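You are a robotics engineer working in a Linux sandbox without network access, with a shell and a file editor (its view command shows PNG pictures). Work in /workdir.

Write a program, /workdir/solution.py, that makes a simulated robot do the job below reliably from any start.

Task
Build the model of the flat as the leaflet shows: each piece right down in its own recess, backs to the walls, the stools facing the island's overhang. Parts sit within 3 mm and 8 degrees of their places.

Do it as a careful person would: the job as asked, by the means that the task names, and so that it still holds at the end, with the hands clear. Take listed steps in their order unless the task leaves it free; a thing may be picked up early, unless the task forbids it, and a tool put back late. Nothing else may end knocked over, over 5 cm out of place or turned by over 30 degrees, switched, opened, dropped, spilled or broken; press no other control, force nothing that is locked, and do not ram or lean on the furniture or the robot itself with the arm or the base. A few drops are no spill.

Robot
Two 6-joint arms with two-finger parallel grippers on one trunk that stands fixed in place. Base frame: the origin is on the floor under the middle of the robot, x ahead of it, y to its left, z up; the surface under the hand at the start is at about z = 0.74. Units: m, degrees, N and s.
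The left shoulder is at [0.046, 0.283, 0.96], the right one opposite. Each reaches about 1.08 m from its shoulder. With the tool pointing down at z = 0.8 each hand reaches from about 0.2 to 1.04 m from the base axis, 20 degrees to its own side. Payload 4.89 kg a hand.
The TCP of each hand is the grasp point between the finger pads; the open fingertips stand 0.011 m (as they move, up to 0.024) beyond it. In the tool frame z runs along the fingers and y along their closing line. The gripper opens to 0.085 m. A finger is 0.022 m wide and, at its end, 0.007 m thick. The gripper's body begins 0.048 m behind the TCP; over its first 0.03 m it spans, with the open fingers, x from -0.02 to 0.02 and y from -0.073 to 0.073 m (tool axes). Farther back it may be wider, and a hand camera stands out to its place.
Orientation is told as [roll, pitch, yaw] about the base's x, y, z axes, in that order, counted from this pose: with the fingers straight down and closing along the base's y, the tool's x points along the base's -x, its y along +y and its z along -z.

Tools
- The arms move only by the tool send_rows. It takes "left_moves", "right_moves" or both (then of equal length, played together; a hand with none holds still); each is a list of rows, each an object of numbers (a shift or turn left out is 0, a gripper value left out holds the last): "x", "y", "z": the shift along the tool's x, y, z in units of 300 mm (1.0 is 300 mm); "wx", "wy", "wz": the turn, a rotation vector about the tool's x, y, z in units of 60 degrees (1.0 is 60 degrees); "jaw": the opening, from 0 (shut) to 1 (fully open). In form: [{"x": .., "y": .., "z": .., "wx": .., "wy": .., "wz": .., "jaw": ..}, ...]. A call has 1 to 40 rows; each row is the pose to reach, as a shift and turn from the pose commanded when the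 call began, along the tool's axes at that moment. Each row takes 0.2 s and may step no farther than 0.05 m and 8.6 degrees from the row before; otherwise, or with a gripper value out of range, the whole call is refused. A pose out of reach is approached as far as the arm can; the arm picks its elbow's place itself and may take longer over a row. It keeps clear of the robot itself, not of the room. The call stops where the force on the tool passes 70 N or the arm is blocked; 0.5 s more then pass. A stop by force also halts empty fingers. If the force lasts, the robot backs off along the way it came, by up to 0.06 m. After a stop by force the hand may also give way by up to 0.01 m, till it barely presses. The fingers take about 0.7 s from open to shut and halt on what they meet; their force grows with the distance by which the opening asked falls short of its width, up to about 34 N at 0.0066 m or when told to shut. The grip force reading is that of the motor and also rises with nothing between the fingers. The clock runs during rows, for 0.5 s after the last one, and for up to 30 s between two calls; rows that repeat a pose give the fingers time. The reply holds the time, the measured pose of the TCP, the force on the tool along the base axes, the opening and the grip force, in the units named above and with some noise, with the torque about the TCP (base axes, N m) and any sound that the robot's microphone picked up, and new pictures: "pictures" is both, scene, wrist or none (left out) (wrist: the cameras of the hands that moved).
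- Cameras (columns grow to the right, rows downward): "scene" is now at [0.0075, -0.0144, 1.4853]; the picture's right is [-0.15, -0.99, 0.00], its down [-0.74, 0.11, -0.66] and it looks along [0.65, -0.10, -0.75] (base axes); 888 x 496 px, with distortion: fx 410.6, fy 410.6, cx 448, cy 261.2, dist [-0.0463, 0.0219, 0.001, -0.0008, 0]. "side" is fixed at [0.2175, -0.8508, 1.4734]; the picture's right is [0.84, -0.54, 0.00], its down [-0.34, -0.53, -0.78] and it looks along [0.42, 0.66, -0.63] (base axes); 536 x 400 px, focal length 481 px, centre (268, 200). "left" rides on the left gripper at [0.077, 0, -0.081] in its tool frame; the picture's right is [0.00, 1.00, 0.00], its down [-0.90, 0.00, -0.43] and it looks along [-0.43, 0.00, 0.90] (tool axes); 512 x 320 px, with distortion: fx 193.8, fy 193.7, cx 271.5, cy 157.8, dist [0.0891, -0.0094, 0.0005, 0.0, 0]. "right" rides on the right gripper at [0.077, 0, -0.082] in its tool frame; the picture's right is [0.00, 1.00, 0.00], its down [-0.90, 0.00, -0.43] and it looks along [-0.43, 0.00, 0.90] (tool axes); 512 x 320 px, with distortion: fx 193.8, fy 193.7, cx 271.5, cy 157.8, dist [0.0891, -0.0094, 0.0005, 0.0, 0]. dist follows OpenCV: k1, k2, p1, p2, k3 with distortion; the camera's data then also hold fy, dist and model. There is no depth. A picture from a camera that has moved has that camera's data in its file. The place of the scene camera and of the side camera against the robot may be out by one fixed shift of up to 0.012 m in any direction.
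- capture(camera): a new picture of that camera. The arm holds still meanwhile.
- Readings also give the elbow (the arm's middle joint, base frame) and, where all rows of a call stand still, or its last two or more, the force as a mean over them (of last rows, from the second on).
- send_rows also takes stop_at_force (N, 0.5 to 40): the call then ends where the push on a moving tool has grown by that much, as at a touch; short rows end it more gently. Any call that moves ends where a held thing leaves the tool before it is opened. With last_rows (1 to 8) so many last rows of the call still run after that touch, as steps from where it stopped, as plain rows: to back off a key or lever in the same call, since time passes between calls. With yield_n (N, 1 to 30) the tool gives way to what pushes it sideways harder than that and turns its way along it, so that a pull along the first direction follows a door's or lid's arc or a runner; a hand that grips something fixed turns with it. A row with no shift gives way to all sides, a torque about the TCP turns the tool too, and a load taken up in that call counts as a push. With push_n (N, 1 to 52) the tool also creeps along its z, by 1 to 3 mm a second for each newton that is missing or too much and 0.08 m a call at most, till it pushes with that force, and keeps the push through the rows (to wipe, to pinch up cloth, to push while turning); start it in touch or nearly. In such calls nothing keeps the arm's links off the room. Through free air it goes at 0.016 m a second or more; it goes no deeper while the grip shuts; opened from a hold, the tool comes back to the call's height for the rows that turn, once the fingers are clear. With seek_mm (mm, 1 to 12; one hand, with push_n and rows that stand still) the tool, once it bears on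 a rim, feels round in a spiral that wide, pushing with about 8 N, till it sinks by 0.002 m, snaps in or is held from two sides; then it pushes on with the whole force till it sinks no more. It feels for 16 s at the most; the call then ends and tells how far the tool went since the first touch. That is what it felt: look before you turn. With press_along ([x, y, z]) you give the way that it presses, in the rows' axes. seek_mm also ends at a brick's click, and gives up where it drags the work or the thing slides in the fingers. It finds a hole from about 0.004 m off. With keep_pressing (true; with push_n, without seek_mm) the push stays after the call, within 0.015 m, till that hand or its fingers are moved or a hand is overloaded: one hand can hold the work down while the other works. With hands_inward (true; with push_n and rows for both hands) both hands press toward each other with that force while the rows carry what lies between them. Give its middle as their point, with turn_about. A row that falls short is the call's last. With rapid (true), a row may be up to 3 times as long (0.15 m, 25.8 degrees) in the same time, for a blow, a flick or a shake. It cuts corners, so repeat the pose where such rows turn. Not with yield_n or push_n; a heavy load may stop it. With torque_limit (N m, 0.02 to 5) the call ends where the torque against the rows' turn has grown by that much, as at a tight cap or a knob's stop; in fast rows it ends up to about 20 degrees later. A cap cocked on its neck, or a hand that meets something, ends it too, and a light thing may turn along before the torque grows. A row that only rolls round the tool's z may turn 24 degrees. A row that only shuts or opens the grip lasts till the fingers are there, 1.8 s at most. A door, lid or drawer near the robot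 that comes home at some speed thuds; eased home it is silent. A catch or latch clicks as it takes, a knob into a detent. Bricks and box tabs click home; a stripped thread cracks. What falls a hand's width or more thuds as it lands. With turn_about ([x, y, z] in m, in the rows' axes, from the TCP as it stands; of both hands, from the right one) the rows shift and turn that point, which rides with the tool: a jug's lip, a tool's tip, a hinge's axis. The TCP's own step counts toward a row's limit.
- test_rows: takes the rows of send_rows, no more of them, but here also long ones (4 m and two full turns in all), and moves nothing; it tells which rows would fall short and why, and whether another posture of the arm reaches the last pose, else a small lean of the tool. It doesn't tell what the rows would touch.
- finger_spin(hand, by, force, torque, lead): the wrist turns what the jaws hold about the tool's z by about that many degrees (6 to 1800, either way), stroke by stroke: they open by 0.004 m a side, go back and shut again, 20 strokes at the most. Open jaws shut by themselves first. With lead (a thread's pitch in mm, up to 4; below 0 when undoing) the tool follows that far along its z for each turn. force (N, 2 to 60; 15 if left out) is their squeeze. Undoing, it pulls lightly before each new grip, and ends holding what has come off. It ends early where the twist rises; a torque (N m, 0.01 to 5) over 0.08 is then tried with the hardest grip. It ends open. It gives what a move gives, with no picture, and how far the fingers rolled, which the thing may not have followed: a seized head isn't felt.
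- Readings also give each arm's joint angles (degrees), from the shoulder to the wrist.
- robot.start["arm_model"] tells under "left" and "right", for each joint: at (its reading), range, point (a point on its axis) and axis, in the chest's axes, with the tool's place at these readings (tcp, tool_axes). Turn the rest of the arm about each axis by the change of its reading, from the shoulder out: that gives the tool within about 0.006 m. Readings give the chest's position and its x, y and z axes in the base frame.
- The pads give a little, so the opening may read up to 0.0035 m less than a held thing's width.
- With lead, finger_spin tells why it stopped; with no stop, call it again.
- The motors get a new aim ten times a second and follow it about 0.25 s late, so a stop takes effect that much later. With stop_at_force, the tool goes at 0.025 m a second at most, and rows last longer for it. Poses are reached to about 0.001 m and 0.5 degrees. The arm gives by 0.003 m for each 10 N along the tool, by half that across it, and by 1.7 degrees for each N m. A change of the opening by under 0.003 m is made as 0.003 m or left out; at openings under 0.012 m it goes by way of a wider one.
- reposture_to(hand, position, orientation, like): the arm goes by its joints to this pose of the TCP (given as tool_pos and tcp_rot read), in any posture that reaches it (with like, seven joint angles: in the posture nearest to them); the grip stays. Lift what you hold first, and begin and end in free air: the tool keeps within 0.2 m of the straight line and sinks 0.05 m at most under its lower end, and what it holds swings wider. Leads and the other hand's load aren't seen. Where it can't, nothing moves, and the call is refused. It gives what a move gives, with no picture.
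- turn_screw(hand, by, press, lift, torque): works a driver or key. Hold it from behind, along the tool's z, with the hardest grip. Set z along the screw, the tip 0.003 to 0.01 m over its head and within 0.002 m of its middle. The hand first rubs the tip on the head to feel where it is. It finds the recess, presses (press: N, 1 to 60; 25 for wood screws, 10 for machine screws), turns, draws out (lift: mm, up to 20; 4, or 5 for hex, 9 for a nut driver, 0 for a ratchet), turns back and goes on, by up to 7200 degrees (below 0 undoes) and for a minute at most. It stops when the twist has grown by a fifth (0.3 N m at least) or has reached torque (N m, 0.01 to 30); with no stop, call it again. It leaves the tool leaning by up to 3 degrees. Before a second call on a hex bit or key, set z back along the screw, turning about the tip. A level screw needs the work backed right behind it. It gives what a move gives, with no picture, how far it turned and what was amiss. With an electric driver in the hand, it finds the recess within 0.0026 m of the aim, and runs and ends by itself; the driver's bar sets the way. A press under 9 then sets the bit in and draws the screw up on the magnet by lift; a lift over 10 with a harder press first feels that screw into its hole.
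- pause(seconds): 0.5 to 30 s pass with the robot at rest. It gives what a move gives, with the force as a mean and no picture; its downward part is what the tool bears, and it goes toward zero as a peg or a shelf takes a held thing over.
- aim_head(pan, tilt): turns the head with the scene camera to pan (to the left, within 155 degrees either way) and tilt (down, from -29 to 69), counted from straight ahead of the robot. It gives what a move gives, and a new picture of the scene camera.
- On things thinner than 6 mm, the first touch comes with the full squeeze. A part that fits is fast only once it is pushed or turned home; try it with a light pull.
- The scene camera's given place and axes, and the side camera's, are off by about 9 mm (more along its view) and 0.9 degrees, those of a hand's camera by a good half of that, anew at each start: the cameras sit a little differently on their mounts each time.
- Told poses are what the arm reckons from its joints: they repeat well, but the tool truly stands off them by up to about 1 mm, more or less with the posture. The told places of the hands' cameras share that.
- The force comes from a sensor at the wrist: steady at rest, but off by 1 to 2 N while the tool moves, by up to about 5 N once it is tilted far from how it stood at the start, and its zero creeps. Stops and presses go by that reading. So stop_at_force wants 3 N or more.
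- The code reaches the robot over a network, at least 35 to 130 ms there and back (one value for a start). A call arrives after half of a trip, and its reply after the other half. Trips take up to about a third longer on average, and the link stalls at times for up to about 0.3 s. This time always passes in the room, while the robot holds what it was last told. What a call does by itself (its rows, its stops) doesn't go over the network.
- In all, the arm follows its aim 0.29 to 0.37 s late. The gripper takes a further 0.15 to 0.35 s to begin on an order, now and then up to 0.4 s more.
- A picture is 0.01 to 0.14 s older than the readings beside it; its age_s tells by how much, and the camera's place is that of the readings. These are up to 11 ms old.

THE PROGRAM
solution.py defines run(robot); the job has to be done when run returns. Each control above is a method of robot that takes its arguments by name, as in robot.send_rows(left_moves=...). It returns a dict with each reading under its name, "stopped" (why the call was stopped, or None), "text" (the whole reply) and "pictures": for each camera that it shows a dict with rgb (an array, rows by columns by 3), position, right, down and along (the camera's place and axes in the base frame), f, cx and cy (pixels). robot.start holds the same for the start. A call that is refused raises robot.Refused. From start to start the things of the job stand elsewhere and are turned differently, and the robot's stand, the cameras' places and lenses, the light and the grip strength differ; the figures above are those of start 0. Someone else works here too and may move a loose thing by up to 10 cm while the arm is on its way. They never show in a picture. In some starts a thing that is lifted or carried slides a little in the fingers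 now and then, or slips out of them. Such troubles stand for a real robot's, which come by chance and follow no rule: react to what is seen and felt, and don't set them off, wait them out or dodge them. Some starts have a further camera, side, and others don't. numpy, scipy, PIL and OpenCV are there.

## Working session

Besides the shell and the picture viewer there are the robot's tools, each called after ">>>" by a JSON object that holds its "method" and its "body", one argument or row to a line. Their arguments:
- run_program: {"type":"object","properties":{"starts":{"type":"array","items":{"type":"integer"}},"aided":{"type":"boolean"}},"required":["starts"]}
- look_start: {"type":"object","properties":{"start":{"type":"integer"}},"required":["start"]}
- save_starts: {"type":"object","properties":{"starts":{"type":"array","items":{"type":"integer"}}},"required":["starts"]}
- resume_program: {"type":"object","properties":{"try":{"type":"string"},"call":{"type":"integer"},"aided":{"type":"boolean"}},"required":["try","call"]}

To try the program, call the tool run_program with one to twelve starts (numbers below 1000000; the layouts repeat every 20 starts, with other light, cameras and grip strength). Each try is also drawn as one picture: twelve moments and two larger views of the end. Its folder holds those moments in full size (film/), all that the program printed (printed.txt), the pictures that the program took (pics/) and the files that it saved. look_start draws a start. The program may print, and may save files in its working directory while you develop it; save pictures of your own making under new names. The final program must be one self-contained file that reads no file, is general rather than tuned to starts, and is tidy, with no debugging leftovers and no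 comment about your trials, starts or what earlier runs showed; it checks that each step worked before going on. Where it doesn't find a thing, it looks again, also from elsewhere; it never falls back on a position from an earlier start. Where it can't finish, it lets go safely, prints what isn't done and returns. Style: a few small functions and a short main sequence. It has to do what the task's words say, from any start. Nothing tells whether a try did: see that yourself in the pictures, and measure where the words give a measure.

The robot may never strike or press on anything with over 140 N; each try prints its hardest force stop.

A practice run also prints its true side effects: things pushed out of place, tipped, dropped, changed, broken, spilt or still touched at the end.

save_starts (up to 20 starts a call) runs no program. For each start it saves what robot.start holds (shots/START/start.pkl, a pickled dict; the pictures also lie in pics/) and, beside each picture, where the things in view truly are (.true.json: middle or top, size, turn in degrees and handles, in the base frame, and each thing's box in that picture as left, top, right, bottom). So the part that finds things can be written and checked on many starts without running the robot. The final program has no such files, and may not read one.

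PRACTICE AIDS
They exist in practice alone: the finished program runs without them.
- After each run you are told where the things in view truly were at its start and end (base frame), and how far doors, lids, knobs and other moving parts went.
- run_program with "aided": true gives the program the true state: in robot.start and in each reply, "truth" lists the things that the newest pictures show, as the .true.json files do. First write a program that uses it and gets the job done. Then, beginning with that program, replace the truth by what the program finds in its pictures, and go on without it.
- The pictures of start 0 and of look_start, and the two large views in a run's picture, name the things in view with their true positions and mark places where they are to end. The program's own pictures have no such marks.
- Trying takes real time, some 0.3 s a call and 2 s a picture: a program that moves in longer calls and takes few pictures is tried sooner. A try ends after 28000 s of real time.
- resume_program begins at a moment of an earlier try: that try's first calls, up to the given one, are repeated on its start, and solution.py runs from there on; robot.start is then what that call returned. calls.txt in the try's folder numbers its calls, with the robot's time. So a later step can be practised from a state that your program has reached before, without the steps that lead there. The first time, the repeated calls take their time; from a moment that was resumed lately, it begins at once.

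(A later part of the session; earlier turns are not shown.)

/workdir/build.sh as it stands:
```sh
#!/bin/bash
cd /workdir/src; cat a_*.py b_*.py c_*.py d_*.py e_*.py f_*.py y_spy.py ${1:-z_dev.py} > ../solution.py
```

```bash
cd /workdir; cat src/d_arm.py src/f_main.py src/y_spy.py src/z_dev.py
```

```text
# ---------------------------------------------------------------- the arms

FLIP = np.array([-1.0, 1, -1])
LENS = frame(-77, 0, 81, 0, -25.5, 0)
HIGH = 885.0


class Arm:
    """One arm. Its pose is that of the hand's frame, which is the base frame's own when the fingers point down."""

    def __init__(self, robot, side):
        self.robot, self.side, self.sign = robot, side, 1 if side == "left" else -1
        self.shoulder = 1000 * np.add(robot.start["chest position"], robot.start["arm_model"][side]["point"][0])
        self.mount, self.camera, self.bias = None, None, np.zeros(3)
        self.piece, self.held, self.shut_at, self.parked = None, None, None, False
        self.read(robot.start)

    def read(self, reply):
        self.pose = frame(*1000 * np.array(reply[self.side + "_tool_pos"]) + self.bias, *reply[self.side + "_tcp_rot"])
        self.width = 1000 * reply[self.side + "_gripper_width"]

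    def send(self, poses, width=None, **options):
        """One call of the robot. Tells whether it was stopped, and raises Trouble if the held piece is gone."""
        steps = inv(self.pose) @ np.array(poses)
        values = np.c_[FLIP * steps[:, :3, 3] / 300, FLIP * Rotation.from_matrix(steps[:, :3, :3]).as_rotvec(degrees=True) / 60]
        jaw = {} if width is None else {"jaw": float(np.clip(width / 85, 0, 1))}
        rows = [dict(zip(("x", "y", "z", "wx", "wy", "wz"), row), **jaw) for row in values.tolist()]
        try:
            reply = self.robot.send_rows(**{self.side + "_moves": rows}, **options)
        except self.robot.Refused as refusal:
            raise Trouble(f"a move of the {self.side} arm was refused: {refusal}")
        self.read(reply)
        if self.piece and ("left the tool" in (reply["stopped"] or "") or self.width < self.shut_at - 4):
            self.let_fall()
            raise Trouble("it slipped out of the fingers")
        return reply["stopped"]

    def let_fall(self):
        self.piece.pose, self.piece = self.pose @ self.held, None

    def posture(self, poses):
        """The first joint's angle, the last one's, how far the arm is stretched, and the height of the wrist."""
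        wrist = carry(poses, np.array([0, 0, 242.0])) - self.shoulder
        pan = np.arctan2(wrist[..., 1], wrist[..., 0]) + self.sign * np.arcsin(np.minimum(1, 133.3 / norm(wrist[..., :2], axis=-1)))
        link = unit(np.cross(np.stack([-np.sin(pan), np.cos(pan), 0 * pan], -1), poses[..., :3, 2]))
        twist = np.arctan2(-(link * poses[..., :3, 1]).sum(-1), (link * poses[..., :3, 0]).sum(-1))
        x, y, z = np.moveaxis(wrist - 100 * link, -1, 0)
        return np.degrees(pan), np.degrees(twist), np.hypot(x * np.cos(pan) + y * np.sin(pan), z), z + self.shoulder[2]

    def stretch(self, points):
        return self.posture(frame(points[..., 0], points[..., 1], HIGH))[2]

    def overreach(self, poses):
        """By how much the poses lie outside what the arm reaches with ease."""
        pan, twist, stretch, height = self.posture(poses)
        return np.maximum.reduce([0 * pan, np.abs(twist) - 166, stretch - 802, 170 - stretch, 875 - height, -self.sign * pan - 85, tilt(poses) - 75])

    def reaches(self, poses, height=HIGH + 20):
        """Tells whether the arm reaches the poses, and reaches them raised to the height, too."""
        return self.overreach(poses) + self.overreach(at_height(poses, np.maximum(poses[..., 2, 3], height))) == 0

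    def unwound(self, pose):
        """The pose's coordinates, with the yaw counted so that the last joint stays in range between any two of them."""
        pan, twist = self.posture(pose)[:2]
        values = coords(pose)
        values[5] = pan + twist + wrap(values[5] - pan - twist)
        return values

    def path(self, start, end, stride=45):
        a, b = self.unwound(start), self.unwound(end)
        count = int(np.ceil(max(norm((b - a)[:3]) / stride, norm((b - a)[3:]) / 8, 0.5)))
        return list(frame(*np.linspace(a, b, count + 1)[1:].T))

    def move(self, target, width=None, stride=45, hold=1, **options):
        self.follow(self.path(self.pose, target, stride) + [target] * hold, width, **options)

    def follow(self, poses, width=None, **options):
        """Goes through the poses, in calls that each turn the hand by less than half a turn."""
        while len(poses):
            count = np.argmax(np.r_[np.trace(inv(self.pose) @ poses[:40], axis1=1, axis2=2) < 0.1, True])
            stopped = self.send(poses[:count], width, **options)
            if stopped:
                raise Trouble(f"the {self.side} arm was stopped: {stopped}")
            miss, poses = coords(inv(poses[count - 1]) @ self.pose), poses[count:]
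            if norm(miss[:3]) > 6 or norm(miss[3:]) > 4:
                raise Trouble(f"the {self.side} arm fell short")

    def rise(self, by, stride=15):
        self.move(frame(z=by) @ self.pose, stride=stride, hold=0)

    def grip(self, width):
        self.send([self.pose], width)

    def look(self):
        view = View(self.robot.capture(camera=self.side)["pictures"][self.side], np.eye(4) if self.mount is None else self.mount)
        if self.mount is not None:
            self.pose = view.told @ inv(self.camera)
        view.hand, view.covers = self.pose, [(Shape(hand_parts(self.width), 50), self.pose)]
        return view

    def align(self, views):
        """Splits the gap between the hand's readings and its camera's told places into a part that turns with the hand and a fixed one."""
        rows = np.vstack([np.c_[view.hand[:3, :3], np.eye(3)] for view in views] + [0.2 * np.eye(6)[3:]])
        gaps = np.concatenate([(view.told - view.hand)[:3, 3] for view in views] + [np.zeros(3)])
        self.camera = np.eye(4)
        self.camera[:3, 3], bias = np.split(np.linalg.lstsq(rows, gaps, rcond=None)[0], 2)
        self.camera[:3, :3] = Rotation.from_matrix([(inv(view.hand) @ view.told)[:3, :3] for view in views]).mean().as_matrix()
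        self.bias = self.bias + bias
        self.pose = frame(*bias) @ self.pose


def aimed_at(point, yaw, pitch, distance):
    """The hand pose whose camera looks at the point."""
    return frame(*point, 0, pitch, yaw) @ frame(*-(LENS @ frame(z=-distance))[:3, 3])


class Ground:
    """A map of how high the bodies on the table stand, each widened by a margin."""
    CORNER, CELL = np.array([0, -1300]), 2

    def __init__(self, bodies, margin):
        height = np.full((700, 1300), TABLE_Z, np.float32)
        for shape, pose in bodies:
            corners = self.cells(carry(pose, shape.corners))
            cells = grid(*(range(low, high + 1) for low, high in zip(corners.min(0), corners.max(0))))
            starts, ends = (carry(inv(pose), np.insert(self.CORNER + self.CELL * (cells + 0.5), 2, z, 1)) for z in (1200, 700))
            np.maximum.at(height, tuple(cells.T), 1200 - 500 * shape.entries(starts, ends, 0.5).min(1))
        self.height = cv2.dilate(height, cv2.getStructuringElement(cv2.MORPH_ELLIPSE, [1 + 2 * round(margin / self.CELL)] * 2))

    def cells(self, points):
        return np.clip(((points[..., :2] - self.CORNER) / self.CELL).astype(int), 0, [699, 1299])

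    def gap(self, poses, points):
        """For each pose, the least height of the points over the ground."""
        points = carry(np.float32(poses), np.float32(points))
        return (points[..., 2] - self.height[tuple(np.moveaxis(self.cells(points), -1, 0))]).min(-1)


def plan_route(arm, target, ground, rim, width):
    """The poses of a way to above the target. A load is kept low and, where that is cheap, over bare table."""
    hand = hand_cloud(width)
    load = carry(arm.held, cloud([(arm.piece.shape.low, arm.piece.shape.high)], 12)) if arm.piece else hand[:1]
    margin, pace = (25, 45) if not arm.piece else (16, 10) if is_wall(arm.piece.kind) else (12, 20)
    points, ends = np.vstack([hand, load]), np.linspace(arm.unwound(arm.pose), arm.unwound(target), 4)

    def trace(knots, shares, points):
        way = np.maximum(0, 1 - np.abs(shares[:, None] - np.arange(4))) @ knots
        needed = way[..., 2] + margin - ground.gap(frame(*np.moveaxis(way, -1, 0)), points)
        way[..., 2] = needed if arm.piece else np.maximum(needed, np.maximum(way[..., 2], HIGH))
        return way, frame(*np.moveaxis(way, -1, 0))

    def cost(knots):
        way, poses = trace(knots, np.linspace(0, 3, 46), points[::5])
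        length = norm(np.diff(way, axis=1), axis=2)
        at = carry(poses, load.mean(0))
        risk = (at[..., 2] - TABLE_Z) / 15 + np.clip(40 - inside(rim, at), 0, 80) / 8 if arm.piece else 0 * at[..., 2]
        return (length * (1 + risk[:, 1:])).sum(1) + 200 * arm.overreach(poses).sum(1)

    knots = ends
    for scale in (1, 0.5, 0.2, 0.1):
        trials = knots + RANDOM.normal(size=(60, 4, 6)) * scale * np.linspace(0, 1, 60)[:, None, None] * np.outer([0, 1, 1, 0], np.r_[220, 220, 0, 0, 0, 0.7 * abs(ends[3, 5] - ends[0, 5])])
        trials[..., 5] = np.clip(trials[..., 5], *sorted(ends[[0, 3], 5]))
        knots = trials[cost(trials).argmin()]
    way, poses = trace(knots, np.linspace(0, 3, 400), points)
    steps = np.abs(np.diff(way, axis=0))
    sweep = norm(np.diff(carry(poses, load[::7])[..., :2], axis=0), axis=2).max(1)
    rows = np.r_[0, np.cumsum(np.maximum.reduce([sweep / pace, norm(steps[:, :2], axis=1) / 42, norm(steps[:, 3:], axis=1) / 7.5]))]
    marks = np.r_[0, np.flatnonzero(np.diff(rows.astype(int))), 399]
    way[marks, 2] = [way[before:after + 1, 2].max() for before, after in zip(np.r_[0, marks[:-1]], np.r_[marks[1:], 399])]
    stations = [arm.pose, *frame(*way[marks].T)]
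    return [pose for a, b in zip(stations, stations[1:]) for pose in arm.path(a, b, 25 if arm.piece else 48)]


def inside(rim, points):
    """How far the points lie inside the table's rim."""
    sides = ConvexHull(rim[:, :2]).equations
    return -(points[..., :2] @ sides[:, :2].T + sides[:, 2]).max(-1)


def run(robot):
    scene = Scene(robot)
    try:
        scene.overview()
        for arm in scene.arms:
            scene.calibrate(arm)
        scene.survey()
        for piece in scene.pieces:
            build(scene, piece)
    except Trouble as trouble:
        print("Stopped:", trouble)
    for arm in scene.arms:
        with suppress(Trouble):
            if scene.base is not None:
                scene.park(arm)
    missing = [piece.kind for piece in scene.pieces if not piece.placed]
    print("Not in place: " + ", ".join(missing) if missing else "All pieces sit in their recesses.")


import pickle, time, traceback, zlib
np.set_printoptions(suppress=True, linewidth=220, precision=1)
LOG, LAST, NOTES, EVENTS = [], {}, [], []
def note(*a):
    line = f"{LAST.get('time',0):6.1f} " + ' '.join(map(str, a)); NOTES.append(line)
    if 'TROUBLE' in line: print(line[:130])
def true_kind(name): return name.replace('model ', '').replace(' model', '')
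def note_truth(piece, pose, inspection, expected):
    names = {id(s): k for k, s in [*SHAPES.items(), ('board', BOARD), ('leaflet', LEAFLET), *zip(('rack0', 'rack1'), RACKS)]}
    EVENTS.append(dict(kind=piece.kind, pose=pose, expected=expected, placed=piece.placed, pics=[len(LOG) - 2, len(LOG) - 1], others=[(names[id(s)], p) for s, p in inspection.others]))
    T = [t for e in LOG[-2:] for t in e['truth'] or [] if true_kind(t['name']) == piece.kind]
    if T:
        c = carry(pose, piece.shape.middle); t = min(T, key=lambda t: norm(np.array(t['centre']) * 1000 - c)); EVENTS[-1]['truth'] = t
        note('   truth', c - np.array(t['centre']) * 1000, 'yaw', round(wrap(coords(pose)[5] - t['yaw'])), 'tilt', round(tilt(pose)), t.get('tilt', 0))
class Spy:
    def __init__(s, robot): s.r = robot; s.start = robot.start; s.Refused = robot.Refused; LAST.update(robot.start)
    def __getattr__(s, name):
        def call(**k):
            r = getattr(s.r, name)(**k)
            if name in ('capture', 'aim_head'):
                cam = k.get('camera', 'scene')
                LOG.append(dict(cam=cam, pic=r['pictures'][cam], truth=r.get('truth'), state={q: v for q, v in LAST.items() if q not in ('pictures', 'truth', 'arm_model', 'text')}))
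                NOTES.append(f'        pic {len(LOG) - 1}')
            if name not in ('capture', 'test_rows'):
                LAST.update(r)
                side = 'left' if 'left_moves' in k else 'right'
                if r['stopped']: note('      stop', r['stopped'][:170], r[side + '_ft_force'])
            return r
        return call
def spied(main):
    def run(robot):
        t = time.process_time()
        try: main(Spy(robot))
        except Exception:
            NOTES.append(traceback.format_exc()); print(traceback.format_exc()[-700:])
        finally:
            print('cpu', round(time.process_time() - t), 'pics', len(LOG))
            pickle.dump(LOG, open('log.pkl', 'wb')); pickle.dump(EVENTS, open('events.pkl', 'wb')); open('notes.txt', 'w').write('\n'.join(NOTES) + '\n')
    return run
run = spied(run)
```

```bash
cd /workdir; cat src/e_job.py
```

```text
# ---------------------------------------------------------------- what stands where

@dataclass(eq=False)
class Piece:
    kind: str
    shape: Shape
    recess: np.ndarray
    racked: bool
    pose: np.ndarray = None
    placed: bool = False


class Scene:
    """Keeps track of the things on the table, and moves the arms among them to look."""

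    def __init__(self, robot):
        self.robot = robot
        self.arms = [Arm(robot, "left"), Arm(robot, "right")]
        self.pieces = [Piece(kind, SHAPES[kind], frame(x, y, 0, 0, 0, yaw), is_wall(kind)) for kind, x, y, yaw in STEPS]
        self.base, self.leaflet, self.rim, self.racks = None, None, None, []

    def seat(self, piece):
        return self.base @ piece.recess @ frame(z=-RECESS_DEPTH)

    def where(self, piece):
        return self.seat(piece) if piece.placed else piece.pose

    def things(self, but=None):
        """All that is known to stand on the table or the base, as (shape, pose)."""
        pieces = [(piece.shape, self.where(piece)) for piece in self.pieces if piece is not but and piece.pose is not None]
        return pieces + self.racks + [(LEAFLET, self.leaflet)]

    def bodies(self, but=None):
        return self.things(but) + [(BOARD, self.base)]

    def travel(self, arm, target, width=None, hold=2):
        if not arm.piece and arm.pose[2, 3] < HIGH - 10:
            arm.rise(HIGH - arm.pose[2, 3], 30)
        poses = plan_route(arm, target, Ground(self.bodies(arm.piece), 8), self.rim, max(arm.width, width or 0))
        arm.parked = False
        arm.follow(poses + poses[-1:] * hold, width)

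    def park(self, arm):
        if not arm.parked:
            self.travel(arm, frame(330, 560 * arm.sign, 1060), hold=0)
            arm.parked = True

    def use(self, arm):
        for other in self.arms:
            if other is not arm:
                self.park(other)

    def overview(self):
        """Finds the base, the leaflet and the table's rim from the head, with both hands raised out of the way."""
        for arm in self.arms:
            arm.move(at_height(arm.pose, 1150), hold=0)
            arm.move(frame(470, 230 * arm.sign, 1220), hold=0)
        pan, down = self.robot.start["head pan, tilt"]
        for turn in (0, 15, -15, 40, -40):
            with suppress(Trouble):
                backdrop = Backdrop(View(self.robot.aim_head(pan=pan + turn, tilt=down)["pictures"]["scene"]))
                base, gain, share = seek([backdrop], BOARD, frame(z=BASE_Z))
                note("base", coords(base), gain, share)
                if share > 0.6 and gain > 3000:
                    backdrop.add(BOARD, base)
                    behind = base @ frame(*grid(span(-200, 200, 20), span(110, 330, 20), [TABLE_Z - BASE_Z], [62], [0], [0]).T)
                    self.base, self.leaflet = base, climb([backdrop], LEAFLET, behind, [10, 10, 0, 0, 0, 0])[0]
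                    self.rim = backdrop.floor_points(backdrop.rays[backdrop.rim[:, 1], backdrop.rim[:, 0]], TABLE_Z)
                    return
        raise Trouble("the model's base is not to be seen")

    def calibrate(self, arm):
        """Measures a hand camera's mount, and with it the base, from four sides."""
        self.use(arm)
        for along in (90, 30, 130):
            views, point = [], carry(self.base, np.array([-along * arm.sign, -15, 0]))
            for yaw, pitch, distance in ((0, 0, 300), (-80 * arm.sign, 10, 280), (0, -15, 260), (80 * arm.sign, 15, 290)):
                self.travel(arm, aimed_at(point, yaw, pitch, distance), 85)
                views.append(arm.look())
            mount, base, agree = fit_mount(views, self.base)
            note("mount", arm.side, coords(mount), coords(base), round(agree, 2))
            if agree > 0.65:
                arm.align(views)
                note("align", arm.side, coords(arm.camera), arm.bias)
                shift = base @ inv(self.base)
                arm.mount, self.base, self.leaflet, self.rim = mount, base, shift @ self.leaflet, carry(shift, self.rim)
                return
        raise Trouble(f"the {arm.side} hand's camera does not make out the base")

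    def sight_base(self, views, others):
        """Follows the base, which slides easily. Tells whether the pictures show it well."""
        def fitted(pose):
            return fit(views, BASE, pose, [4, 4, 0.02, 0.003, 0.003, 1], (5, 3, 2, 1.25), others)

        base, agree = fitted(self.base)
        if agree < 0.5:
            guesses = self.base @ frame(*grid(span(-120, 120, 8), span(-120, 120, 8), [0], [0], [0], span(-12, 12, 4)).T)
            guess = climb([Backdrop(view, others) for view in views], BOARD, guesses, [4, 4, 0, 0, 0, 1.5])[0]
            base, agree = max((base, agree), fitted(guess), key=lambda result: result[1])
        note("   base", coords(base)[[0, 1, 5]], round(agree, 2))
        if agree > 0.4:
            self.base = base
        return agree > 0.4

    def sweep(self, yaw):
        """Pictures of the whole table from the hand cameras."""
        low, high = self.rim.min(0) + 140, self.rim.max(0) - 140
        points = grid(np.linspace(low[1], high[1], 5), np.linspace(low[0], high[0], 3), [TABLE_Z])[:, [1, 0, 2]]
        ground, views = Ground([(LEAFLET, self.leaflet)], 20), []
        for arm in sorted(self.arms, key=lambda arm: arm.parked):
            self.use(arm)
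            for point in points[(points[:, 1] > 0) == (arm.sign > 0)][::arm.sign]:
                pose = aimed_at(point, yaw, 0, 380)
                if inside(self.rim, point) > 40 and arm.reaches(pose) and ground.gap(pose, hand_cloud(85)) > 20:
                    self.travel(arm, pose, 85)
                    views.append(arm.look())
        return views

    def survey(self, yaw=0):
        """Finds the racks and all loose pieces anew. Returns the pictures."""
        views, loose = self.sweep(yaw), [piece for piece in self.pieces if not piece.placed]
        racked, self.racks = {piece.kind: piece for piece in loose if piece.racked}, []
        for piece in loose:
            piece.pose = None
        self.sight_base(views, self.things())
        sought = {piece: piece.shape for piece in loose if not piece.racked}
        sought.update({rack: loaded(rack, {kind: y for kind, y in slots.items() if kind in racked}) for rack, slots in RACKS.items()})
        for thing, pose in identify([Backdrop(view, self.bodies()) for view in views], sought).items():
            if thing in RACKS:
                self.racks.append((thing, pose))
                for kind in racked.keys() & RACKS[thing].keys():
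                    racked[kind].pose = pose @ frame(0, RACKS[thing][kind], RACKED_Z - TABLE_Z)
            else:
                thing.pose = pose
        return views

    def look_round(self, piece):
        """Two slanting pictures of a piece, from the sides on which most of it shows."""
        pose, others = self.where(piece), self.bodies(piece)
        middle, points = carry(pose, piece.shape.middle), carry(pose, piece.shape.skin[0][:3].T)
        yaws = np.arange(-180, 180, 20)
        hands = aimed_at(middle, yaws, 12, 215 + SIZE[piece.kind][0] / 3)
        hands = at_height(hands, np.maximum(hands[:, 2, 3], HIGH))
        free = Ground(others, 8).gap(hands, hand_cloud(85)) > 15
        arm = max(self.arms, key=lambda arm: ((free & arm.reaches(hands)).sum() > 6, arm.stretch(self.seat(piece)[:3, 3]) < 790, not arm.parked))
        self.use(arm)
        merit = np.where(free & arm.reaches(hands), 0.0, -np.inf)
        for i, eye in enumerate((hands @ LENS)[:, :3, 3]):
            area = piece.shape.skin[2][(DIRECTIONS @ (carry(inv(pose), eye) - piece.shape.middle)).argmax()]
            hidden = np.any([shape.hides(carry(inv(at), points), carry(inv(at), eye)) for shape, at in others if norm(at[:3, 3] - middle) < 330], axis=0)
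            merit[i] += np.log(1 + (area * ~hidden).sum())
        views = []
        for _ in range(2):
            i = np.argmax(merit - np.abs(arm.posture(hands)[1] - arm.posture(arm.pose)[1]) / 400)
            if np.isinf(merit[i]):
                raise Trouble("no hand gets near enough to see it")
            self.travel(arm, hands[i], 85)
            views.append(arm.look())
            merit -= np.maximum(0, 80 - np.abs(wrap(yaws - yaws[i]))) / 10
        return views

    def sits(self, piece, pose):
        """Tells whether a piece at this pose is right down in its recess."""
        corners = piece.shape.corners
        misses = np.abs(carry(inv(self.seat(piece)) @ pose @ frame(yaw=like_turns(piece.kind)), corners) - corners)[:, corners[:, 2] == 0]
        note("   seat", misses.max(1)[misses.max((1, 2)).argmin()])
        return bool((misses < [3.5, 3.5, 3]).all((1, 2)).any())

    def locate(self, piece):
        """Measures a piece from close by. Where it isn't as expected, searches those pictures and then the whole table."""
        yaws = [60, -60]
        for _ in range(6):
            if piece.pose is None:
                if not yaws:
                    break
                views = self.survey(yaws.pop())
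                if piece.pose is None:
                    seen = Inspection(views, piece.shape, self.bodies()).anywhere()
                    piece.pose, piece.racked = seen.pose if seen.likely() else None, False
                continue
            views = self.look_round(piece)
            if np.abs(carry(inv(self.base), self.where(piece)[:3, 3])[:2] / [280, 160]).max() < 1 and not piece.racked:
                self.sight_base(views, self.things(piece) + [(piece.shape, self.where(piece))])
            inspection, expected = Inspection(views, piece.shape, self.bodies(piece)), self.where(piece)
            seen = inspection.near(expected)
            if not seen.clear() and not piece.racked:
                seen = inspection.best([seen, inspection.anywhere()], 0.1)
            note("locate", piece.kind, coords(seen.pose), f"m{seen.match:.2f} a{seen.agree:.2f} g{seen.gain / (seen.area + 1):.2f}")
            note_truth(piece, seen.pose, inspection, expected)
            piece.pose = seen.pose if seen.likely() else None
            piece.placed = piece.pose is not None and self.sits(piece, piece.pose)
            if piece.pose is not None and norm(carry(seen.pose, piece.shape.middle) - carry(expected, piece.shape.middle)) < 20:
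                return
        raise Lost("it is not to be found")


# ---------------------------------------------------------------- handling the pieces

def choose_grip(scene, piece):
    """The arm, the piece's pose in the hand and the opening that leave most room at the pick and at the recess; None if there is none."""
    kind, seat, options = piece.kind, scene.seat(piece), []
    length = SIZE[kind][0]
    around, placed = scene.bodies(piece), [(other.shape, scene.seat(other)) for other in scene.pieces if other.placed]
    shifts = [max(0, length / 2 - 48)] if is_wall(kind) else [0, -length / 5, length / 5] if length > 60 else [0]
    for (turn, tip), flip, like, shift, play in product(GRIPS.get(kind, [(0, 60)]), (0, 180), like_turns(kind), shifts, (14, 7)):
        width, pose = SIZE[kind][0 if turn else 1], piece.pose @ frame(yaw=like)
        opening, hand = min(85, width + play), frame(z=tip, yaw=turn + flip) @ frame(0 if turn else -shift, 0, tip_depth(width))
        room = min(clearance(carry(pose @ hand, hand_cloud(opening)), around) + play / 4, clearance(carry(seat @ hand, hand_cloud(width + 6)), placed) + 4, 8)
        for arm in scene.arms:
            ends = np.array([pose @ hand, seat @ hand])
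            if room > 2 and arm.reaches(ends).all():
                _, twist, stretch, _ = arm.posture(ends)
                strain = (np.maximum(0, stretch - 720) / 100 + (twist / 170) ** 2).sum() + 1.5 * arm.parked
                options.append((2 * room + play / 7 - strain - abs(shift) / 8 - (turn > 0), arm, pose, inv(hand), opening))
    if options:
        _, arm, piece.pose, held, opening = max(options, key=lambda option: option[0])
        return arm, held, opening


def grasp(arm, piece, held, width):
    """Lowers the open hand round the piece and shuts it."""
    opening = arm.width
    arm.move(piece.pose @ inv(held), stride=5, stop_at_force=6)
    arm.grip(0)
    note("shut", round(arm.width, 1))
    if not -4.5 < arm.width - width < 2.5:
        arm.grip(opening)
        raise Trouble("the fingers did not shut on it")
    arm.piece, arm.held, arm.shut_at, piece.racked = piece, held, arm.width, False


def release(arm):
    arm.let_fall()
    arm.grip(arm.width + 9)
    arm.rise(40)


def pick(scene, arm, piece, held, opening):
    """Takes a standing piece from above. Returns the picture of it between the fingers."""
    def above():
        return at_height(piece.pose @ inv(held), piece.pose[2, 3] + piece.shape.high[2] + 34)

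    scene.use(arm)
    scene.travel(arm, above(), max(opening, 50), hold=0)
    arm.move(above(), hold=2, stride=20)
    inspection = Inspection([arm.look()], piece.shape, scene.bodies(piece))
    seen = inspection.judge(piece.pose, [2, 2, 0.2, 1.5 if is_wall(piece.kind) else 0.05, 0.05, 1], (4, 3, 2, 1.25))
    note("track", coords(inv(piece.pose) @ seen.pose), f"m{seen.match:.2f} a{seen.agree:.2f}")
    if not seen.likely() or norm((seen.pose - piece.pose)[:3, 3]) > 5:
        raise Trouble("it is no longer where it was")
    piece.pose = seen.pose
    arm.move(above(), opening)
    grasp(arm, piece, held, SIZE[piece.kind][int(abs(held[1, 1]) > 0.5)])
    view = arm.look()
    held[[0, 2], 3] = (inv(arm.pose) @ piece.pose)[[0, 2], 3]
    if is_wall(piece.kind):
        arm.held, agree = fit_held_wall(view, piece.shape, held, lifted=False)
    else:
        pose, agree = fit([view], piece.shape, arm.pose @ held, [0.5, 0.5, 0.1, 0.05, 0.05, 0.5], (1.5, 1.25), inspection.others)
        arm.held = inv(arm.pose) @ pose
    note("gripped", coords(arm.held), (arm.held - held)[:3, 3], round(agree, 2))
    return view


def measure(scene, arm, grasp_view, gripped):
    """One picture gives the piece in the hand and the recess below it, which is returned."""
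    piece, view = arm.piece, arm.look()
    others = scene.things(piece)
    held, agree = fit_held_wall(view, piece.shape, gripped) if is_wall(piece.kind) else fit_held(grasp_view, view, piece.shape, gripped, others)
    note("held", coords(held @ inv(gripped)), round(agree, 2))
    if agree < 0.3:
        raise Trouble("it has shifted too far in the fingers")
    arm.held, others = held, others + [(piece.shape, arm.pose @ held)]
    if not scene.sight_base([view], others):
        raise Trouble("the base is not to be made out")
    return fit([view], BASE, scene.base, [1, 1, 0.3, 0.1, 0.1, 0.3], (1.25,), others)[0] @ piece.recess


def hover(scene, arm, height):
    """The hand pose that holds the piece level over its recess; a wall's foot then shows against the slot."""
    _, aside, above = (inv(arm.held) @ arm.camera @ arm.mount)[:3, 3]
    return scene.base @ arm.piece.recess @ frame(0, is_wall(arm.piece.kind) * aside * min(height, 30) / above, height) @ inv(arm.held)


def insert(arm, recess):
    """Dips one corner into the recess, slides it into the recess's corner, and rights the piece while it sinks. Tells whether it went home."""
    held, (length, width) = arm.held, SIZE[arm.piece.kind]
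    end = -1 if held[0, 0] > -0.5 else 1
    corner = frame(end * length / 2, width / 2, 0)
    roll, pitch = (11, 2.5) if is_wall(arm.piece.kind) else (7, np.clip(np.degrees(5.5 / length), 2, 7))

    def hand(inside_x, inside_y, z, rolled=1.0, pitched=1.0):
        return recess @ corner @ frame(-end * inside_x, -inside_y, z, -roll * rolled, end * pitch * pitched) @ inv(held @ corner)

    def height():
        return (inv(recess) @ arm.pose @ held @ corner)[2, 3]

    arm.send(arm.path(arm.pose, hand(2.5, 2.5, 9)) + [hand(2.5, 2.5, z) for z in (7, 5, 4, 3, 2, 1, 0, -1, -2, -3, -4)], stop_at_force=3)
    touch = height()
    note("   touch", round(touch, 1))
    if touch > 6:
        return False
    held = frame(z=-max(0, touch + 0.5)) @ held
    z, low = min(touch, -0.5) - 0.6, 2.5 - RECESS_DEPTH
    slide = [hand(inset, inset, z) for inset in (1.5, 0.5, -0.5, -1.5, -1.5)]
    sink = [hand(-1.5, -1.5, z + (low - z) * t, 1 - t) for t in (0.2, 0.4, 0.6, 0.8, 1)]
    right = [hand(-1.5, -1.5 + t, low, 0, 1 - t) for t in (0.25, 0.5, 0.75, 1)]
    if arm.send(slide + sink + right, stop_at_force=12):
        note("   jam", round(height(), 1))
        return False
    stopped = arm.send([hand(-0.7, -0.5, low - k, 0, 0) for k in range(1, 8)], stop_at_force=7)
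    note("   down", round(height(), 1))
    return bool(stopped) and height() < 2 - RECESS_DEPTH


def place(scene, piece, arm, held, opening):
    """Takes a standing piece to its recess and sets it in."""
    note("grip", piece.kind, arm.side, coords(held), opening)
    grasp_view, low = pick(scene, arm, piece, held, opening), 18 if is_wall(piece.kind) else 14
    gripped = arm.held
    arm.rise(16, 6)
    for _ in range(2):
        scene.travel(arm, hover(scene, arm, low))
        measure(scene, arm, grasp_view, gripped)
        arm.move(hover(scene, arm, max(low, (arm.pose @ arm.held)[2, 3] - BASE_Z)), stride=5, hold=0)
        arm.move(hover(scene, arm, low), stride=5, hold=2, stop_at_force=6)
        if insert(arm, measure(scene, arm, grasp_view, gripped)):
            release(arm)
            piece.placed = True
            return
        arm.rise(20, 6)
    raise Trouble("it does not go into its recess")


def free_place(scene, arm, piece, held, stance):
    """A pose on bare table, in this stance, where the hand can leave the piece and from where it can go on to its recess; None if there is none."""
    shape, others, count = piece.shape, scene.bodies(piece), 3000
    middles = RANDOM.uniform(scene.rim.min(0), scene.rim.max(0), (count, 3))
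    goals = frame(*middles.T[:2], 0, 0, 0, RANDOM.uniform(0, 360, count)) @ frame(*-carry(stance, shape.middle)[:2]) @ resting(shape, stance)
    onward = np.any([(np.abs(other.stretch(middles) - 500) < 220) & (other.stretch(scene.seat(piece)[:3, 3]) < 780) for other in scene.arms], axis=0)
    goals = goals[onward & arm.reaches(goals @ inv(held), 1000) & (inside(scene.rim, carry(goals, shape.corners)).min(1) > 50)]
    goals = goals[Ground(others, 10).gap(goals @ inv(held), hand_cloud(85)) > -3]
    for margin in (90, 60, 35, 20):
        free = goals[Ground(others, margin).gap(goals, cloud([(shape.low, shape.high)], 25)) > -1]
        if len(free):
            hands, start = free @ inv(held), arm.pose if arm.piece else piece.pose @ inv(held)
            return free[np.argmin(norm((hands - start)[:, :3, 3], axis=1) + np.abs(arm.posture(hands)[1] - arm.posture(start)[1]))]


def set_down(scene, arm, goal):
    """Carries the held piece to the goal, lowers it till it touches and lets go."""
    arm.rise(16, 6)
    scene.travel(arm, goal @ inv(arm.held))
    arm.move(frame(z=10) @ goal @ inv(arm.held), stride=5, hold=0, stop_at_force=6)
    arm.send([frame(z=z) @ goal @ inv(arm.held) for z in (8, 6, 4, 3, 2, 1, 0, -1, -2, -3, -5, -7)], stop_at_force=4)
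    note("   set down", coords(arm.pose @ arm.held))
    release(arm)


def grips_across(shape, axis, pose, goal):
    """Random hand poses that close across this axis of a piece and point downward both before and after it is turned, each with its merit."""
    count, width = 12000, (shape.high - shape.low)[axis]
    tips = RANDOM.uniform(shape.low - 3, shape.high + 3, (count, 3))
    tips[:, axis] = shape.middle[axis]
    across = (frame(yaw=90), frame(), frame(roll=90))[axis] @ frame(pitch=RANDOM.uniform(0, 360, count), yaw=RANDOM.choice([0, 180], count))
    hands = frame(*tips.T) @ across @ frame(z=tip_depth(width))
    hands = hands[(tilt(pose @ hands) < 70) & (tilt(goal @ hands) < 70)]
    pads = carry(hands, grid([1.3 - width / 2, width / 2 - 1.3], span(-10, 10, 2.5), span(1, 25, 2.5) - tip_depth(width))[:, [1, 0, 2]])
    touch = np.any([((pads >= low) & (pads <= high)).all(2) for low, high in shape.bounds], axis=0)
    area = 6.25 * np.logical_and(*np.split(touch, 2, axis=1)).sum(1)
    merit = np.log(np.clip(area, 1, 250)) - np.square([tilt(pose @ hands), tilt(goal @ hands)]).sum(0) / 50 ** 2 - norm(hands[:, :3, 3] - shape.middle, axis=1) / 150
    return hands[area > 25], merit[area > 25], width


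def plan_turn(scene, piece):
    """A grip and a free place that stand the piece upright, or else on its end, from where another grip can, or else just clear of the rest."""
    shape, ground, bare = piece.shape, Ground(scene.bodies(piece), 2), Ground([], 0)
    axes = (0, 1) if SIZE[piece.kind][0] < 78 else (1, 2)
    for stances in ([frame()], [frame(pitch=90), frame(pitch=-90)], [levelled(shape, piece.pose)]):
        options = []
        for stance, axis in product(stances, axes):
            goal = resting(shape, stance)
            hands, merit, width = grips_across(shape, axis, piece.pose, goal)
            opening, hands, merit = min(85, width + 12), hands[np.argsort(-merit)[:1500]], -np.sort(-merit)[:1500]
            points = np.vstack([hand_cloud(opening), hand_cloud(width + 3)])
            clear = (ground.gap(piece.pose @ hands, points) > 0.8) & (bare.gap(goal @ hands, points) > 3) & (shape.gap(carry(hands, points)).min(1) > 1)
            for arm in scene.arms:
                best = np.flatnonzero(clear & arm.reaches(piece.pose @ hands, 950))[:4]
                options += [(merit[i] - 0.3 * arm.parked, arm, inv(hands[i]), width, opening, stance) for i in best]
        for merit, arm, held, width, opening, stance in sorted(options, key=lambda option: -option[0]):
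            goal = free_place(scene, arm, piece, held, stance)
            if goal is not None:
                note("turn", piece.kind, arm.side, round(merit, 2), "hand", coords(piece.pose @ inv(held)), "to", coords(goal @ inv(held)), width)
                return arm, held, width, opening, goal
    raise Trouble("no grip on it is free")


def set_aside(scene, piece):
    """Moves a piece that lies, leans or stands out of reach to a free place, turning it on the way."""
    arm, held, width, opening, goal = plan_turn(scene, piece)
    scene.use(arm)
    scene.travel(arm, piece.pose @ inv(held), opening, hold=0)
    arm.move(frame(z=35) @ piece.pose @ inv(held), stride=5, hold=0, stop_at_force=8)
    grasp(arm, piece, held, width)
    set_down(scene, arm, goal)


def free_hands(scene):
    """Puts down whatever a hand still holds: on a free place or, failing that, straight below."""
    for arm in scene.arms:
        with suppress(Trouble):
            goal = free_place(scene, arm, arm.piece, arm.held, levelled(arm.piece.shape, arm.pose @ arm.held)) if arm.piece else None
            if goal is not None:
                set_down(scene, arm, goal)
        with suppress(Trouble):
            if arm.piece:
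                drop = carry(arm.pose @ arm.held, arm.piece.shape.corners)[:, 2].min() - TABLE_Z + 5
                arm.send(arm.path(arm.pose, frame(z=-drop) @ arm.pose, max(4, drop / 38)), stop_at_force=4)
                release(arm)


def build(scene, piece):
    """Looks where the piece is and does the next thing that it needs, till it is seen to sit in its recess."""
    for _ in range(14):
        try:
            scene.locate(piece)
            if piece.placed:
                return
            grip = choose_grip(scene, piece) if tilt(piece.pose) < 8 else None
            if grip:
                place(scene, piece, *grip)
            else:
                set_aside(scene, piece)
        except Trouble as trouble:
            note(f"TROUBLE {piece.kind}: {trouble}")
            free_hands(scene)
            if isinstance(trouble, Lost):
                break
    piece.placed = False
```

```bash
cd /workdir; ./build.sh; python -c "import solution"; cat dev/ld.py dev/go dev/cs.py dev/vis.py dev/geo.py dev/tr.py
```

```text
import sys; sys.path.insert(0,'/workdir/dev')
from vis import *
import pickle,re,time
def load(run):
    L=pickle.load(open(f'/workdir/runs/{run}/log.pkl','rb')); M={};C={};B={}
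    for l in open(f'/workdir/runs/{run}/printed.txt'):
        if ' mount ' in l:
            a=[np.array(x.split(),float) for x in re.findall(r'\[(.*?)\]',l)]; sd=l.split()[2]
            M[sd]=frame(*a[0]);B[sd]=frame(*a[1]);C[sd]=frame(*a[2])
    try: M,B=pickle.load(open(f'/workdir/runs/{run}/mounts.pkl','rb'))
    except FileNotFoundError: pass
    def view(i):
        e=L[i]; sd=e['cam']; v=View(e['pic'],M.get(sd,np.eye(4)))
        if sd in C:
            v.hand=v.told@inv(C[sd]); v.covers=[(Shape(hand_parts(e['state'][sd+'_gripper_width']*1000),50),v.hand)]
        return v
    return L,view,B,M
#!/bin/bash
# runs a script from stdin with the dev helpers loaded
cd /workdir; (echo "import sys; sys.path.insert(0,'/workdir/dev')"; echo "from ld import *"; cat) > /tmp/go_$$.py; python /tmp/go_$$.py "$@"; rm /tmp/go_$$.py
from ld import *
def tk(n): return n.replace('model ','').replace(' model','')
def tpose(t): return frame(t['centre'][0]*1000,t['centre'][1]*1000,t['foot_top_z'][t['name']=='model base']*1000,0,0,t['yaw'])
def flat(v):
    h,w=v.rgb.shape[:2]; u,vv=np.meshgrid(np.arange(w),np.arange(h))
    rays=np.dstack([(np.dstack([u,vv])-v.centre)/v.focal,np.ones((h,w))])
    uv=v.pixels(rays); ok=((uv>=0)&(uv<=[w-1,h-1])).all(2)
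    return rays,sample(v.rgb,uv),ok
def render(v,rays,bodies):
    h,w=rays.shape[:2]; depth=np.full((h,w),2000.); name=np.full((h,w),'',object)
    for k,shape,pose in bodies:
        loc=inv(v.pose)@pose; c=carry(loc,grid(*zip(shape.low,shape.high)))
        if (c[:,2]<5).all(): continue
        uv=c[:,:2]/np.maximum(c[:,2:],5)*v.focal+v.centre
        (u0,v0),(u1,v1)=np.clip([uv.min(0),uv.max(0)+2],0,[w,h]).astype(int)
        if u1<=u0 or v1<=v0: continue
        back=inv(loc); e=shape.entries(back[:3,3],carry(back,rays[v0:v1,u0:u1].reshape(-1,3)*2000),0.15)
        d=(e.min(1)*2000).reshape(v1-v0,-1); n=np.array([k+':'+p[0] for p in shape.parts],object)[e.argmin(1)].reshape(d.shape)
        m=d<depth[v0:v1,u0:u1]; depth[v0:v1,u0:u1][m]=d[m]; name[v0:v1,u0:u1][m]=n[m]
    return depth,name
def truth_bodies(T):
    B=[];W={}
    for t in T:
        k=tk(t['name'])
        if t.get('tilt',0)>1: continue
        if k=='base': B+=[('base',BASE,tpose(t)),('slab',SLAB,tpose(t))]
        elif k in SHAPES: B.append((k,SHAPES[k],tpose(t))); W[k]=tpose(t)
    return B,W
def events(run,word):
    out=[];pic=0;kind=None
    for l in open(f'/workdir/runs/{run}/printed.txt'):
        w=l.split()
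        if w and w[0]=='pic': pic=int(w[1])
        m=re.search(r' grip (.*?) (left|right)',l)
        if m: kind=m.group(1)
        if len(w)>1 and w[1]==word: out.append((pic,kind,l))
    return out
def moved(parts,x,y,z): return [(c,o+[x,y],z0+z,z1+z,r) for c,o,z0,z1,r in parts]
def context(L,i,base):
    T={}
    for e in L[:i+1]:
        for t in e['truth'] or []:
            if t['name']!='model stool': T[t['name']]=t
    Bs,W=truth_bodies(list(T.values())+[t for t in L[i]['truth'] if t['name']=='model stool'])
    _,W0=truth_bodies([t for e in L[:9] for t in e['truth']])
    Bs=[b for b in Bs if b[0] not in('base','slab')]+[('rack',RACKS[0][0],W0['cream wall']@frame(y=25,z=-12)),('rack',RACKS[1][0],W0['window wall']@frame(z=-12)),('board',BOARD,base),('leaf',LEAFLET,base@frame(0,150,-22,60))]
    return Bs
import sys; sys.path.insert(0,'/workdir'); sys.path.insert(0,'/workdir/dev')
from solution import *
import geo
def overlay(v,items,s=3,crop=None,gamma=0.7,flip=True):
    im=cv2.resize(v.rgb,None,fx=s,fy=s,interpolation=cv2.INTER_CUBIC).clip(0,255)
    im=((im/255)**gamma*255).astype('uint8')
    for shape,pose,others,col in items:
        for p in v.edges(shape,pose,others)[1]:
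            q=((p+0.5)*s-0.5).round().astype(int);cv2.circle(im,tuple(q),1 if s>2 else 0,col,-1)
    if flip: im=im[::-1,::-1]
    if crop: im=im[int(crop[0]*s):int(crop[1]*s),int(crop[2]*s):int(crop[3]*s)]
    return np.ascontiguousarray(im)
import numpy as np, cv2, pickle, json
def K(p): return np.array([[p['f'],0,p['cx']],[0,p.get('fy',p['f']),p['cy']],[0,0,1.]])
def D(p): return np.array(p.get('dist',np.zeros(5)),float)
def Rc(p): return np.array([p['right'],p['down'],p['along']],float).T
def ray(p,uv):
    n=cv2.undistortPointsIter(np.array(uv,float).reshape(-1,1,2),K(p),D(p),None,None,(3,50,1e-9)).reshape(-1,2)
    d=np.c_[n,np.ones(len(n))]@Rc(p).T
    return d/np.linalg.norm(d,axis=1,keepdims=True)
def proj(p,X):
    X=(np.array(X,float).reshape(-1,3)-p['position'])@Rc(p)
    return cv2.projectPoints(X,np.zeros(3),np.zeros(3),K(p),D(p))[0].reshape(-1,2)
def tri(obs):
    A=np.zeros((3,3));b=np.zeros(3)
    for p,uv in obs:
        d=ray(p,uv)[0];M=np.eye(3)-np.outer(d,d);A+=M;b+=M@p['position']
    return np.linalg.solve(A,b)
def onz(p,uv,z):
    d=ray(p,uv);return p['position']+d*((z-p['position'][2])/d[:,2:3])
def start(s): return pickle.load(open(f'/workdir/shots/{s}/start.pkl','rb'))
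def sheet(ims,cols,name,scale=1):
    ims=[cv2.resize(np.ascontiguousarray(i),None,fx=scale,fy=scale,interpolation=cv2.INTER_CUBIC if scale>1 else cv2.INTER_AREA) if scale!=1 else i for i in ims]
    while len(ims)%cols: ims.append(np.zeros_like(ims[0]))
    cv2.imwrite(f'/workdir/view/{name}.png',np.vstack([np.hstack(ims[i:i+cols]) for i in range(0,len(ims),cols)])[...,::-1])
def Rz(d):
    a=np.radians(d);return np.array([[np.cos(a),-np.sin(a),0],[np.sin(a),np.cos(a),0],[0,0,1]])
def ortho(p,O,U,V,ur,vr,res):
    u,v=np.meshgrid(np.arange(ur[0],ur[1],res),np.arange(vr[1],vr[0],-res))
    X=np.array(O)+u[...,None]*np.array(U)+v[...,None]*np.array(V)
    uv=proj(p,X).reshape(*u.shape,2).astype('float32')
    return cv2.remap(p['rgb'],uv[...,0],uv[...,1],cv2.INTER_CUBIC)
import json,glob,numpy as np
NAME={'fridge':'model fridge unit','hob':'model hob unit','island':'model island','stool':'model stool','sofa':'model sofa','tv':'model tv unit','large':'large model table','small':'small model table','panelled':'panelled model wall','blue':'blue model wall','marble':'marble model wall','window':'model window wall','balcony':'model balcony wall','cream':'cream model wall','brown':'brown model wall','base':'model base'}
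KIND={v:k for k,v in NAME.items()}
def things(s):
    T={}
    for f in glob.glob(f'/workdir/shots/{s}/pics/*.true.json'):
        for t in json.load(open(f))['things']: T[(t['name'],tuple(t['centre']))]=t
    return [(KIND.get(t['name'],t['name']),t['centre'][0]*1000,t['centre'][1]*1000,t['foot_top_z'][t['name']=='model base']*1000,t['yaw']) for t in T.values()]
```

>>> {"method": "run_program", "body": {
  "starts": [1,4],
  "aided": true
}}

```text
start 1: the program ran to its end; ended at 2389 s after 1184 calls; force stops 0; side effects: none; picture: runs/015_start1/film.png
truly, at the start (base frame, m): model base middle [0.68, -0.103, 0.751], turned -91.0 degrees; model hob unit middle [0.583, -0.419, 0.761], turned 163.0 degrees; model fridge unit middle [0.606, -0.55, 0.772], turned -40.0 degrees; model island middle [0.455, -0.199, 0.768], turned -83.0 degrees; model stool middle [0.442, -0.102, 0.762], turned 54.0 degrees; model stool middle [0.429, 0.077, 0.762], turned 160.0 degrees; model tv unit middle [0.515, 0.349, 0.761], turned 140.0 degrees; model sofa middle [0.483, 0.037, 0.758], turned -92.0 degrees; large model table middle [0.828, 0.221, 0.752], turned -164.0 degrees; small model table middle [0.524, -0.126, 0.754], turned 2.0 degrees; model balcony wall middle [0.69, 0.255, 0.792], turned -90.0 degrees; model window wall middle [0.808, -0.464, 0.792], turned -83.0 degrees; panelled model wall middle [0.74, 0.255, 0.792], turned -90.0 degrees; blue model wall middle [0.59, 0.255, 0.792], turned -90.0 degrees; marble model wall middle [0.758, -0.47, 0.792], turned -83.0 degrees; cream model wall middle [0.64, 0.255, 0.792], turned -90.0 degrees
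truly, at the end (base frame, m): 
 612.0 TROUBLE panelled wall: it does not go into its recess
 802.8 TROUBLE blue wall: it does not go into its recess
 860.4 TROUBLE blue wall: it has shifted too far in the fingers
 909.7 TROUBLE blue wall: it has shifted too far in the fingers
 962.3 TROUBLE blue wall: it has shifted too far in the fingers
1020.0 TROUBLE blue wall: it has shifted too far in the fingers
1074.4 TROUBLE blue wall: it has shifted too far in the fingers
1141.1 TROUBLE blue wall: it does not go into its recess
1192.3 TROUBLE blue wall: it has shifted too far in the fingers
1246.0 TROUBLE blue wall: it has shifted too far in the fingers
1295.3 TROUBLE blue wall: it has shifted too far in the fingers
1339.6 TROUBLE blue wall: it slipped out of the fingers
1411.0 TROUBLE blue wall: the right arm was stopped: stopped in row 9 (right hand): the force on the tool changed by as much as wa
1438.9 TROUBLE blue wall: the right arm was stopped: stopped in row 8 (right hand): the force on the tool changed by as much as wa
1521.9 TROUBLE balcony wall: it slipped out of the fingers
1942.4 TROUBLE brown wall: it slipped out of the fingers
Not in place: blue wall, brown wall
cpu 155 pics 314

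start 4: the program ran to its end; ended at 1508 s after 729 calls; force stops 0; side effects: fm long wall on the floor; picture: runs/015_start4/film.png
truly, at the start (base frame, m): model base middle [0.679, -0.244, 0.751], turned -89.0 degrees; model hob unit middle [0.462, -0.363, 0.761], turned -177.0 degrees; model fridge unit middle [0.502, -0.6, 0.772], turned -34.0 degrees; model island middle [0.477, -0.275, 0.768], turned -79.0 degrees; model stool middle [0.467, -0.155, 0.762], turned -114.0 degrees; model stool middle [0.489, -0.2, 0.762], turned 144.0 degrees; model tv unit middle [0.468, 0.044, 0.761], turned -84.0 degrees; model sofa middle [0.485, 0.222, 0.758], turned -82.0 degrees; large model table middle [0.523, -0.13, 0.752], turned -167.0 degrees; small model table middle [0.418, -0.054, 0.754], turned 107.0 degrees; model balcony wall middle [0.682, 0.141, 0.792], turned -77.0 degrees; model window wall middle [0.7, -0.636, 0.792], turned -90.0 degrees; panelled model wall middle [0.73, 0.152, 0.792], turned -77.0 degrees; blue model wall middle [0.584, 0.119, 0.792], turned -77.0 degrees; marble model wall middle [0.65, -0.636, 0.792], turned -90.0 degrees; cream model wall middle [0.633, 0.13, 0.792], turned -77.0 degrees
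truly, at the end (base frame, m): model base middle [0.678, -0.244, 0.751], turned -90.0 degrees; model hob unit middle [0.695, -0.431, 0.775], turned -180.0 degrees; model fridge unit middle [0.614, -0.371, 0.786], turned 90.0 degrees; model island middle [0.72, -0.341, 0.782], turned 0.0 degrees; model stool middle [0.696, -0.305, 0.776], turned 0.0 degrees; model stool middle [0.741, -0.306, 0.776], turned 0.0 degrees; model tv unit middle [0.748, -0.184, 0.775], turned -89.0 degrees; model sofa middle [0.616, -0.148, 0.772], turned 91.0 degrees; large model table middle [0.664, -0.173, 0.766], turned -89.0 degrees; small model table middle [0.662, -0.123, 0.768], turned -90.0 degrees; model balcony wall middle [0.677, -0.038, 0.794], turned -180.0 degrees; model window wall middle [0.68, -0.45, 0.794], turned 0.0 degrees; panelled model wall middle [0.28, -0.011, 0.037], turned -16.0 degrees; blue model wall middle [0.765, -0.318, 0.794], turned 91.0 degrees; marble model wall middle [0.766, -0.405, 0.794], turned -89.0 degrees; cream model wall middle [0.591, -0.124, 0.794], turned -90.0 degrees
 568.1 TROUBLE small table: it does not go into its recess
 632.9 TROUBLE small table: it does not go into its recess
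 813.5 TROUBLE panelled wall: it does not go into its recess
 901.4 TROUBLE panelled wall: no hand gets near enough to see it
 901.4 TROUBLE panelled wall: no hand gets near enough to see it
 901.4 TROUBLE panelled wall: no hand gets near enough to see it
 901.4 TROUBLE panelled wall: no hand gets near enough to see it
 901.4 TROUBLE panelled wall: no hand gets near enough to see it
 901.4 TROUBLE panelled wall: no hand gets near enough to see it
 901.4 TROUBLE panelled wall: no hand gets near enough to see it
 901.4 TROUBLE panelled wall: no hand gets near enough to see it
 901.4 TROUBLE panelled wall: no hand gets near enough to see it
 901.4 TROUBLE panelled wall: no hand gets near enough to see it
 901.4 TROUBLE panelled wall: no hand gets near enough to see it
 901.4 TROUBLE panelled wall: no hand gets near enough to see it
1431.6 TROUBLE cream wall: it does not go into its recess
Not in place: panelled wall
cpu 95 pics 207
```

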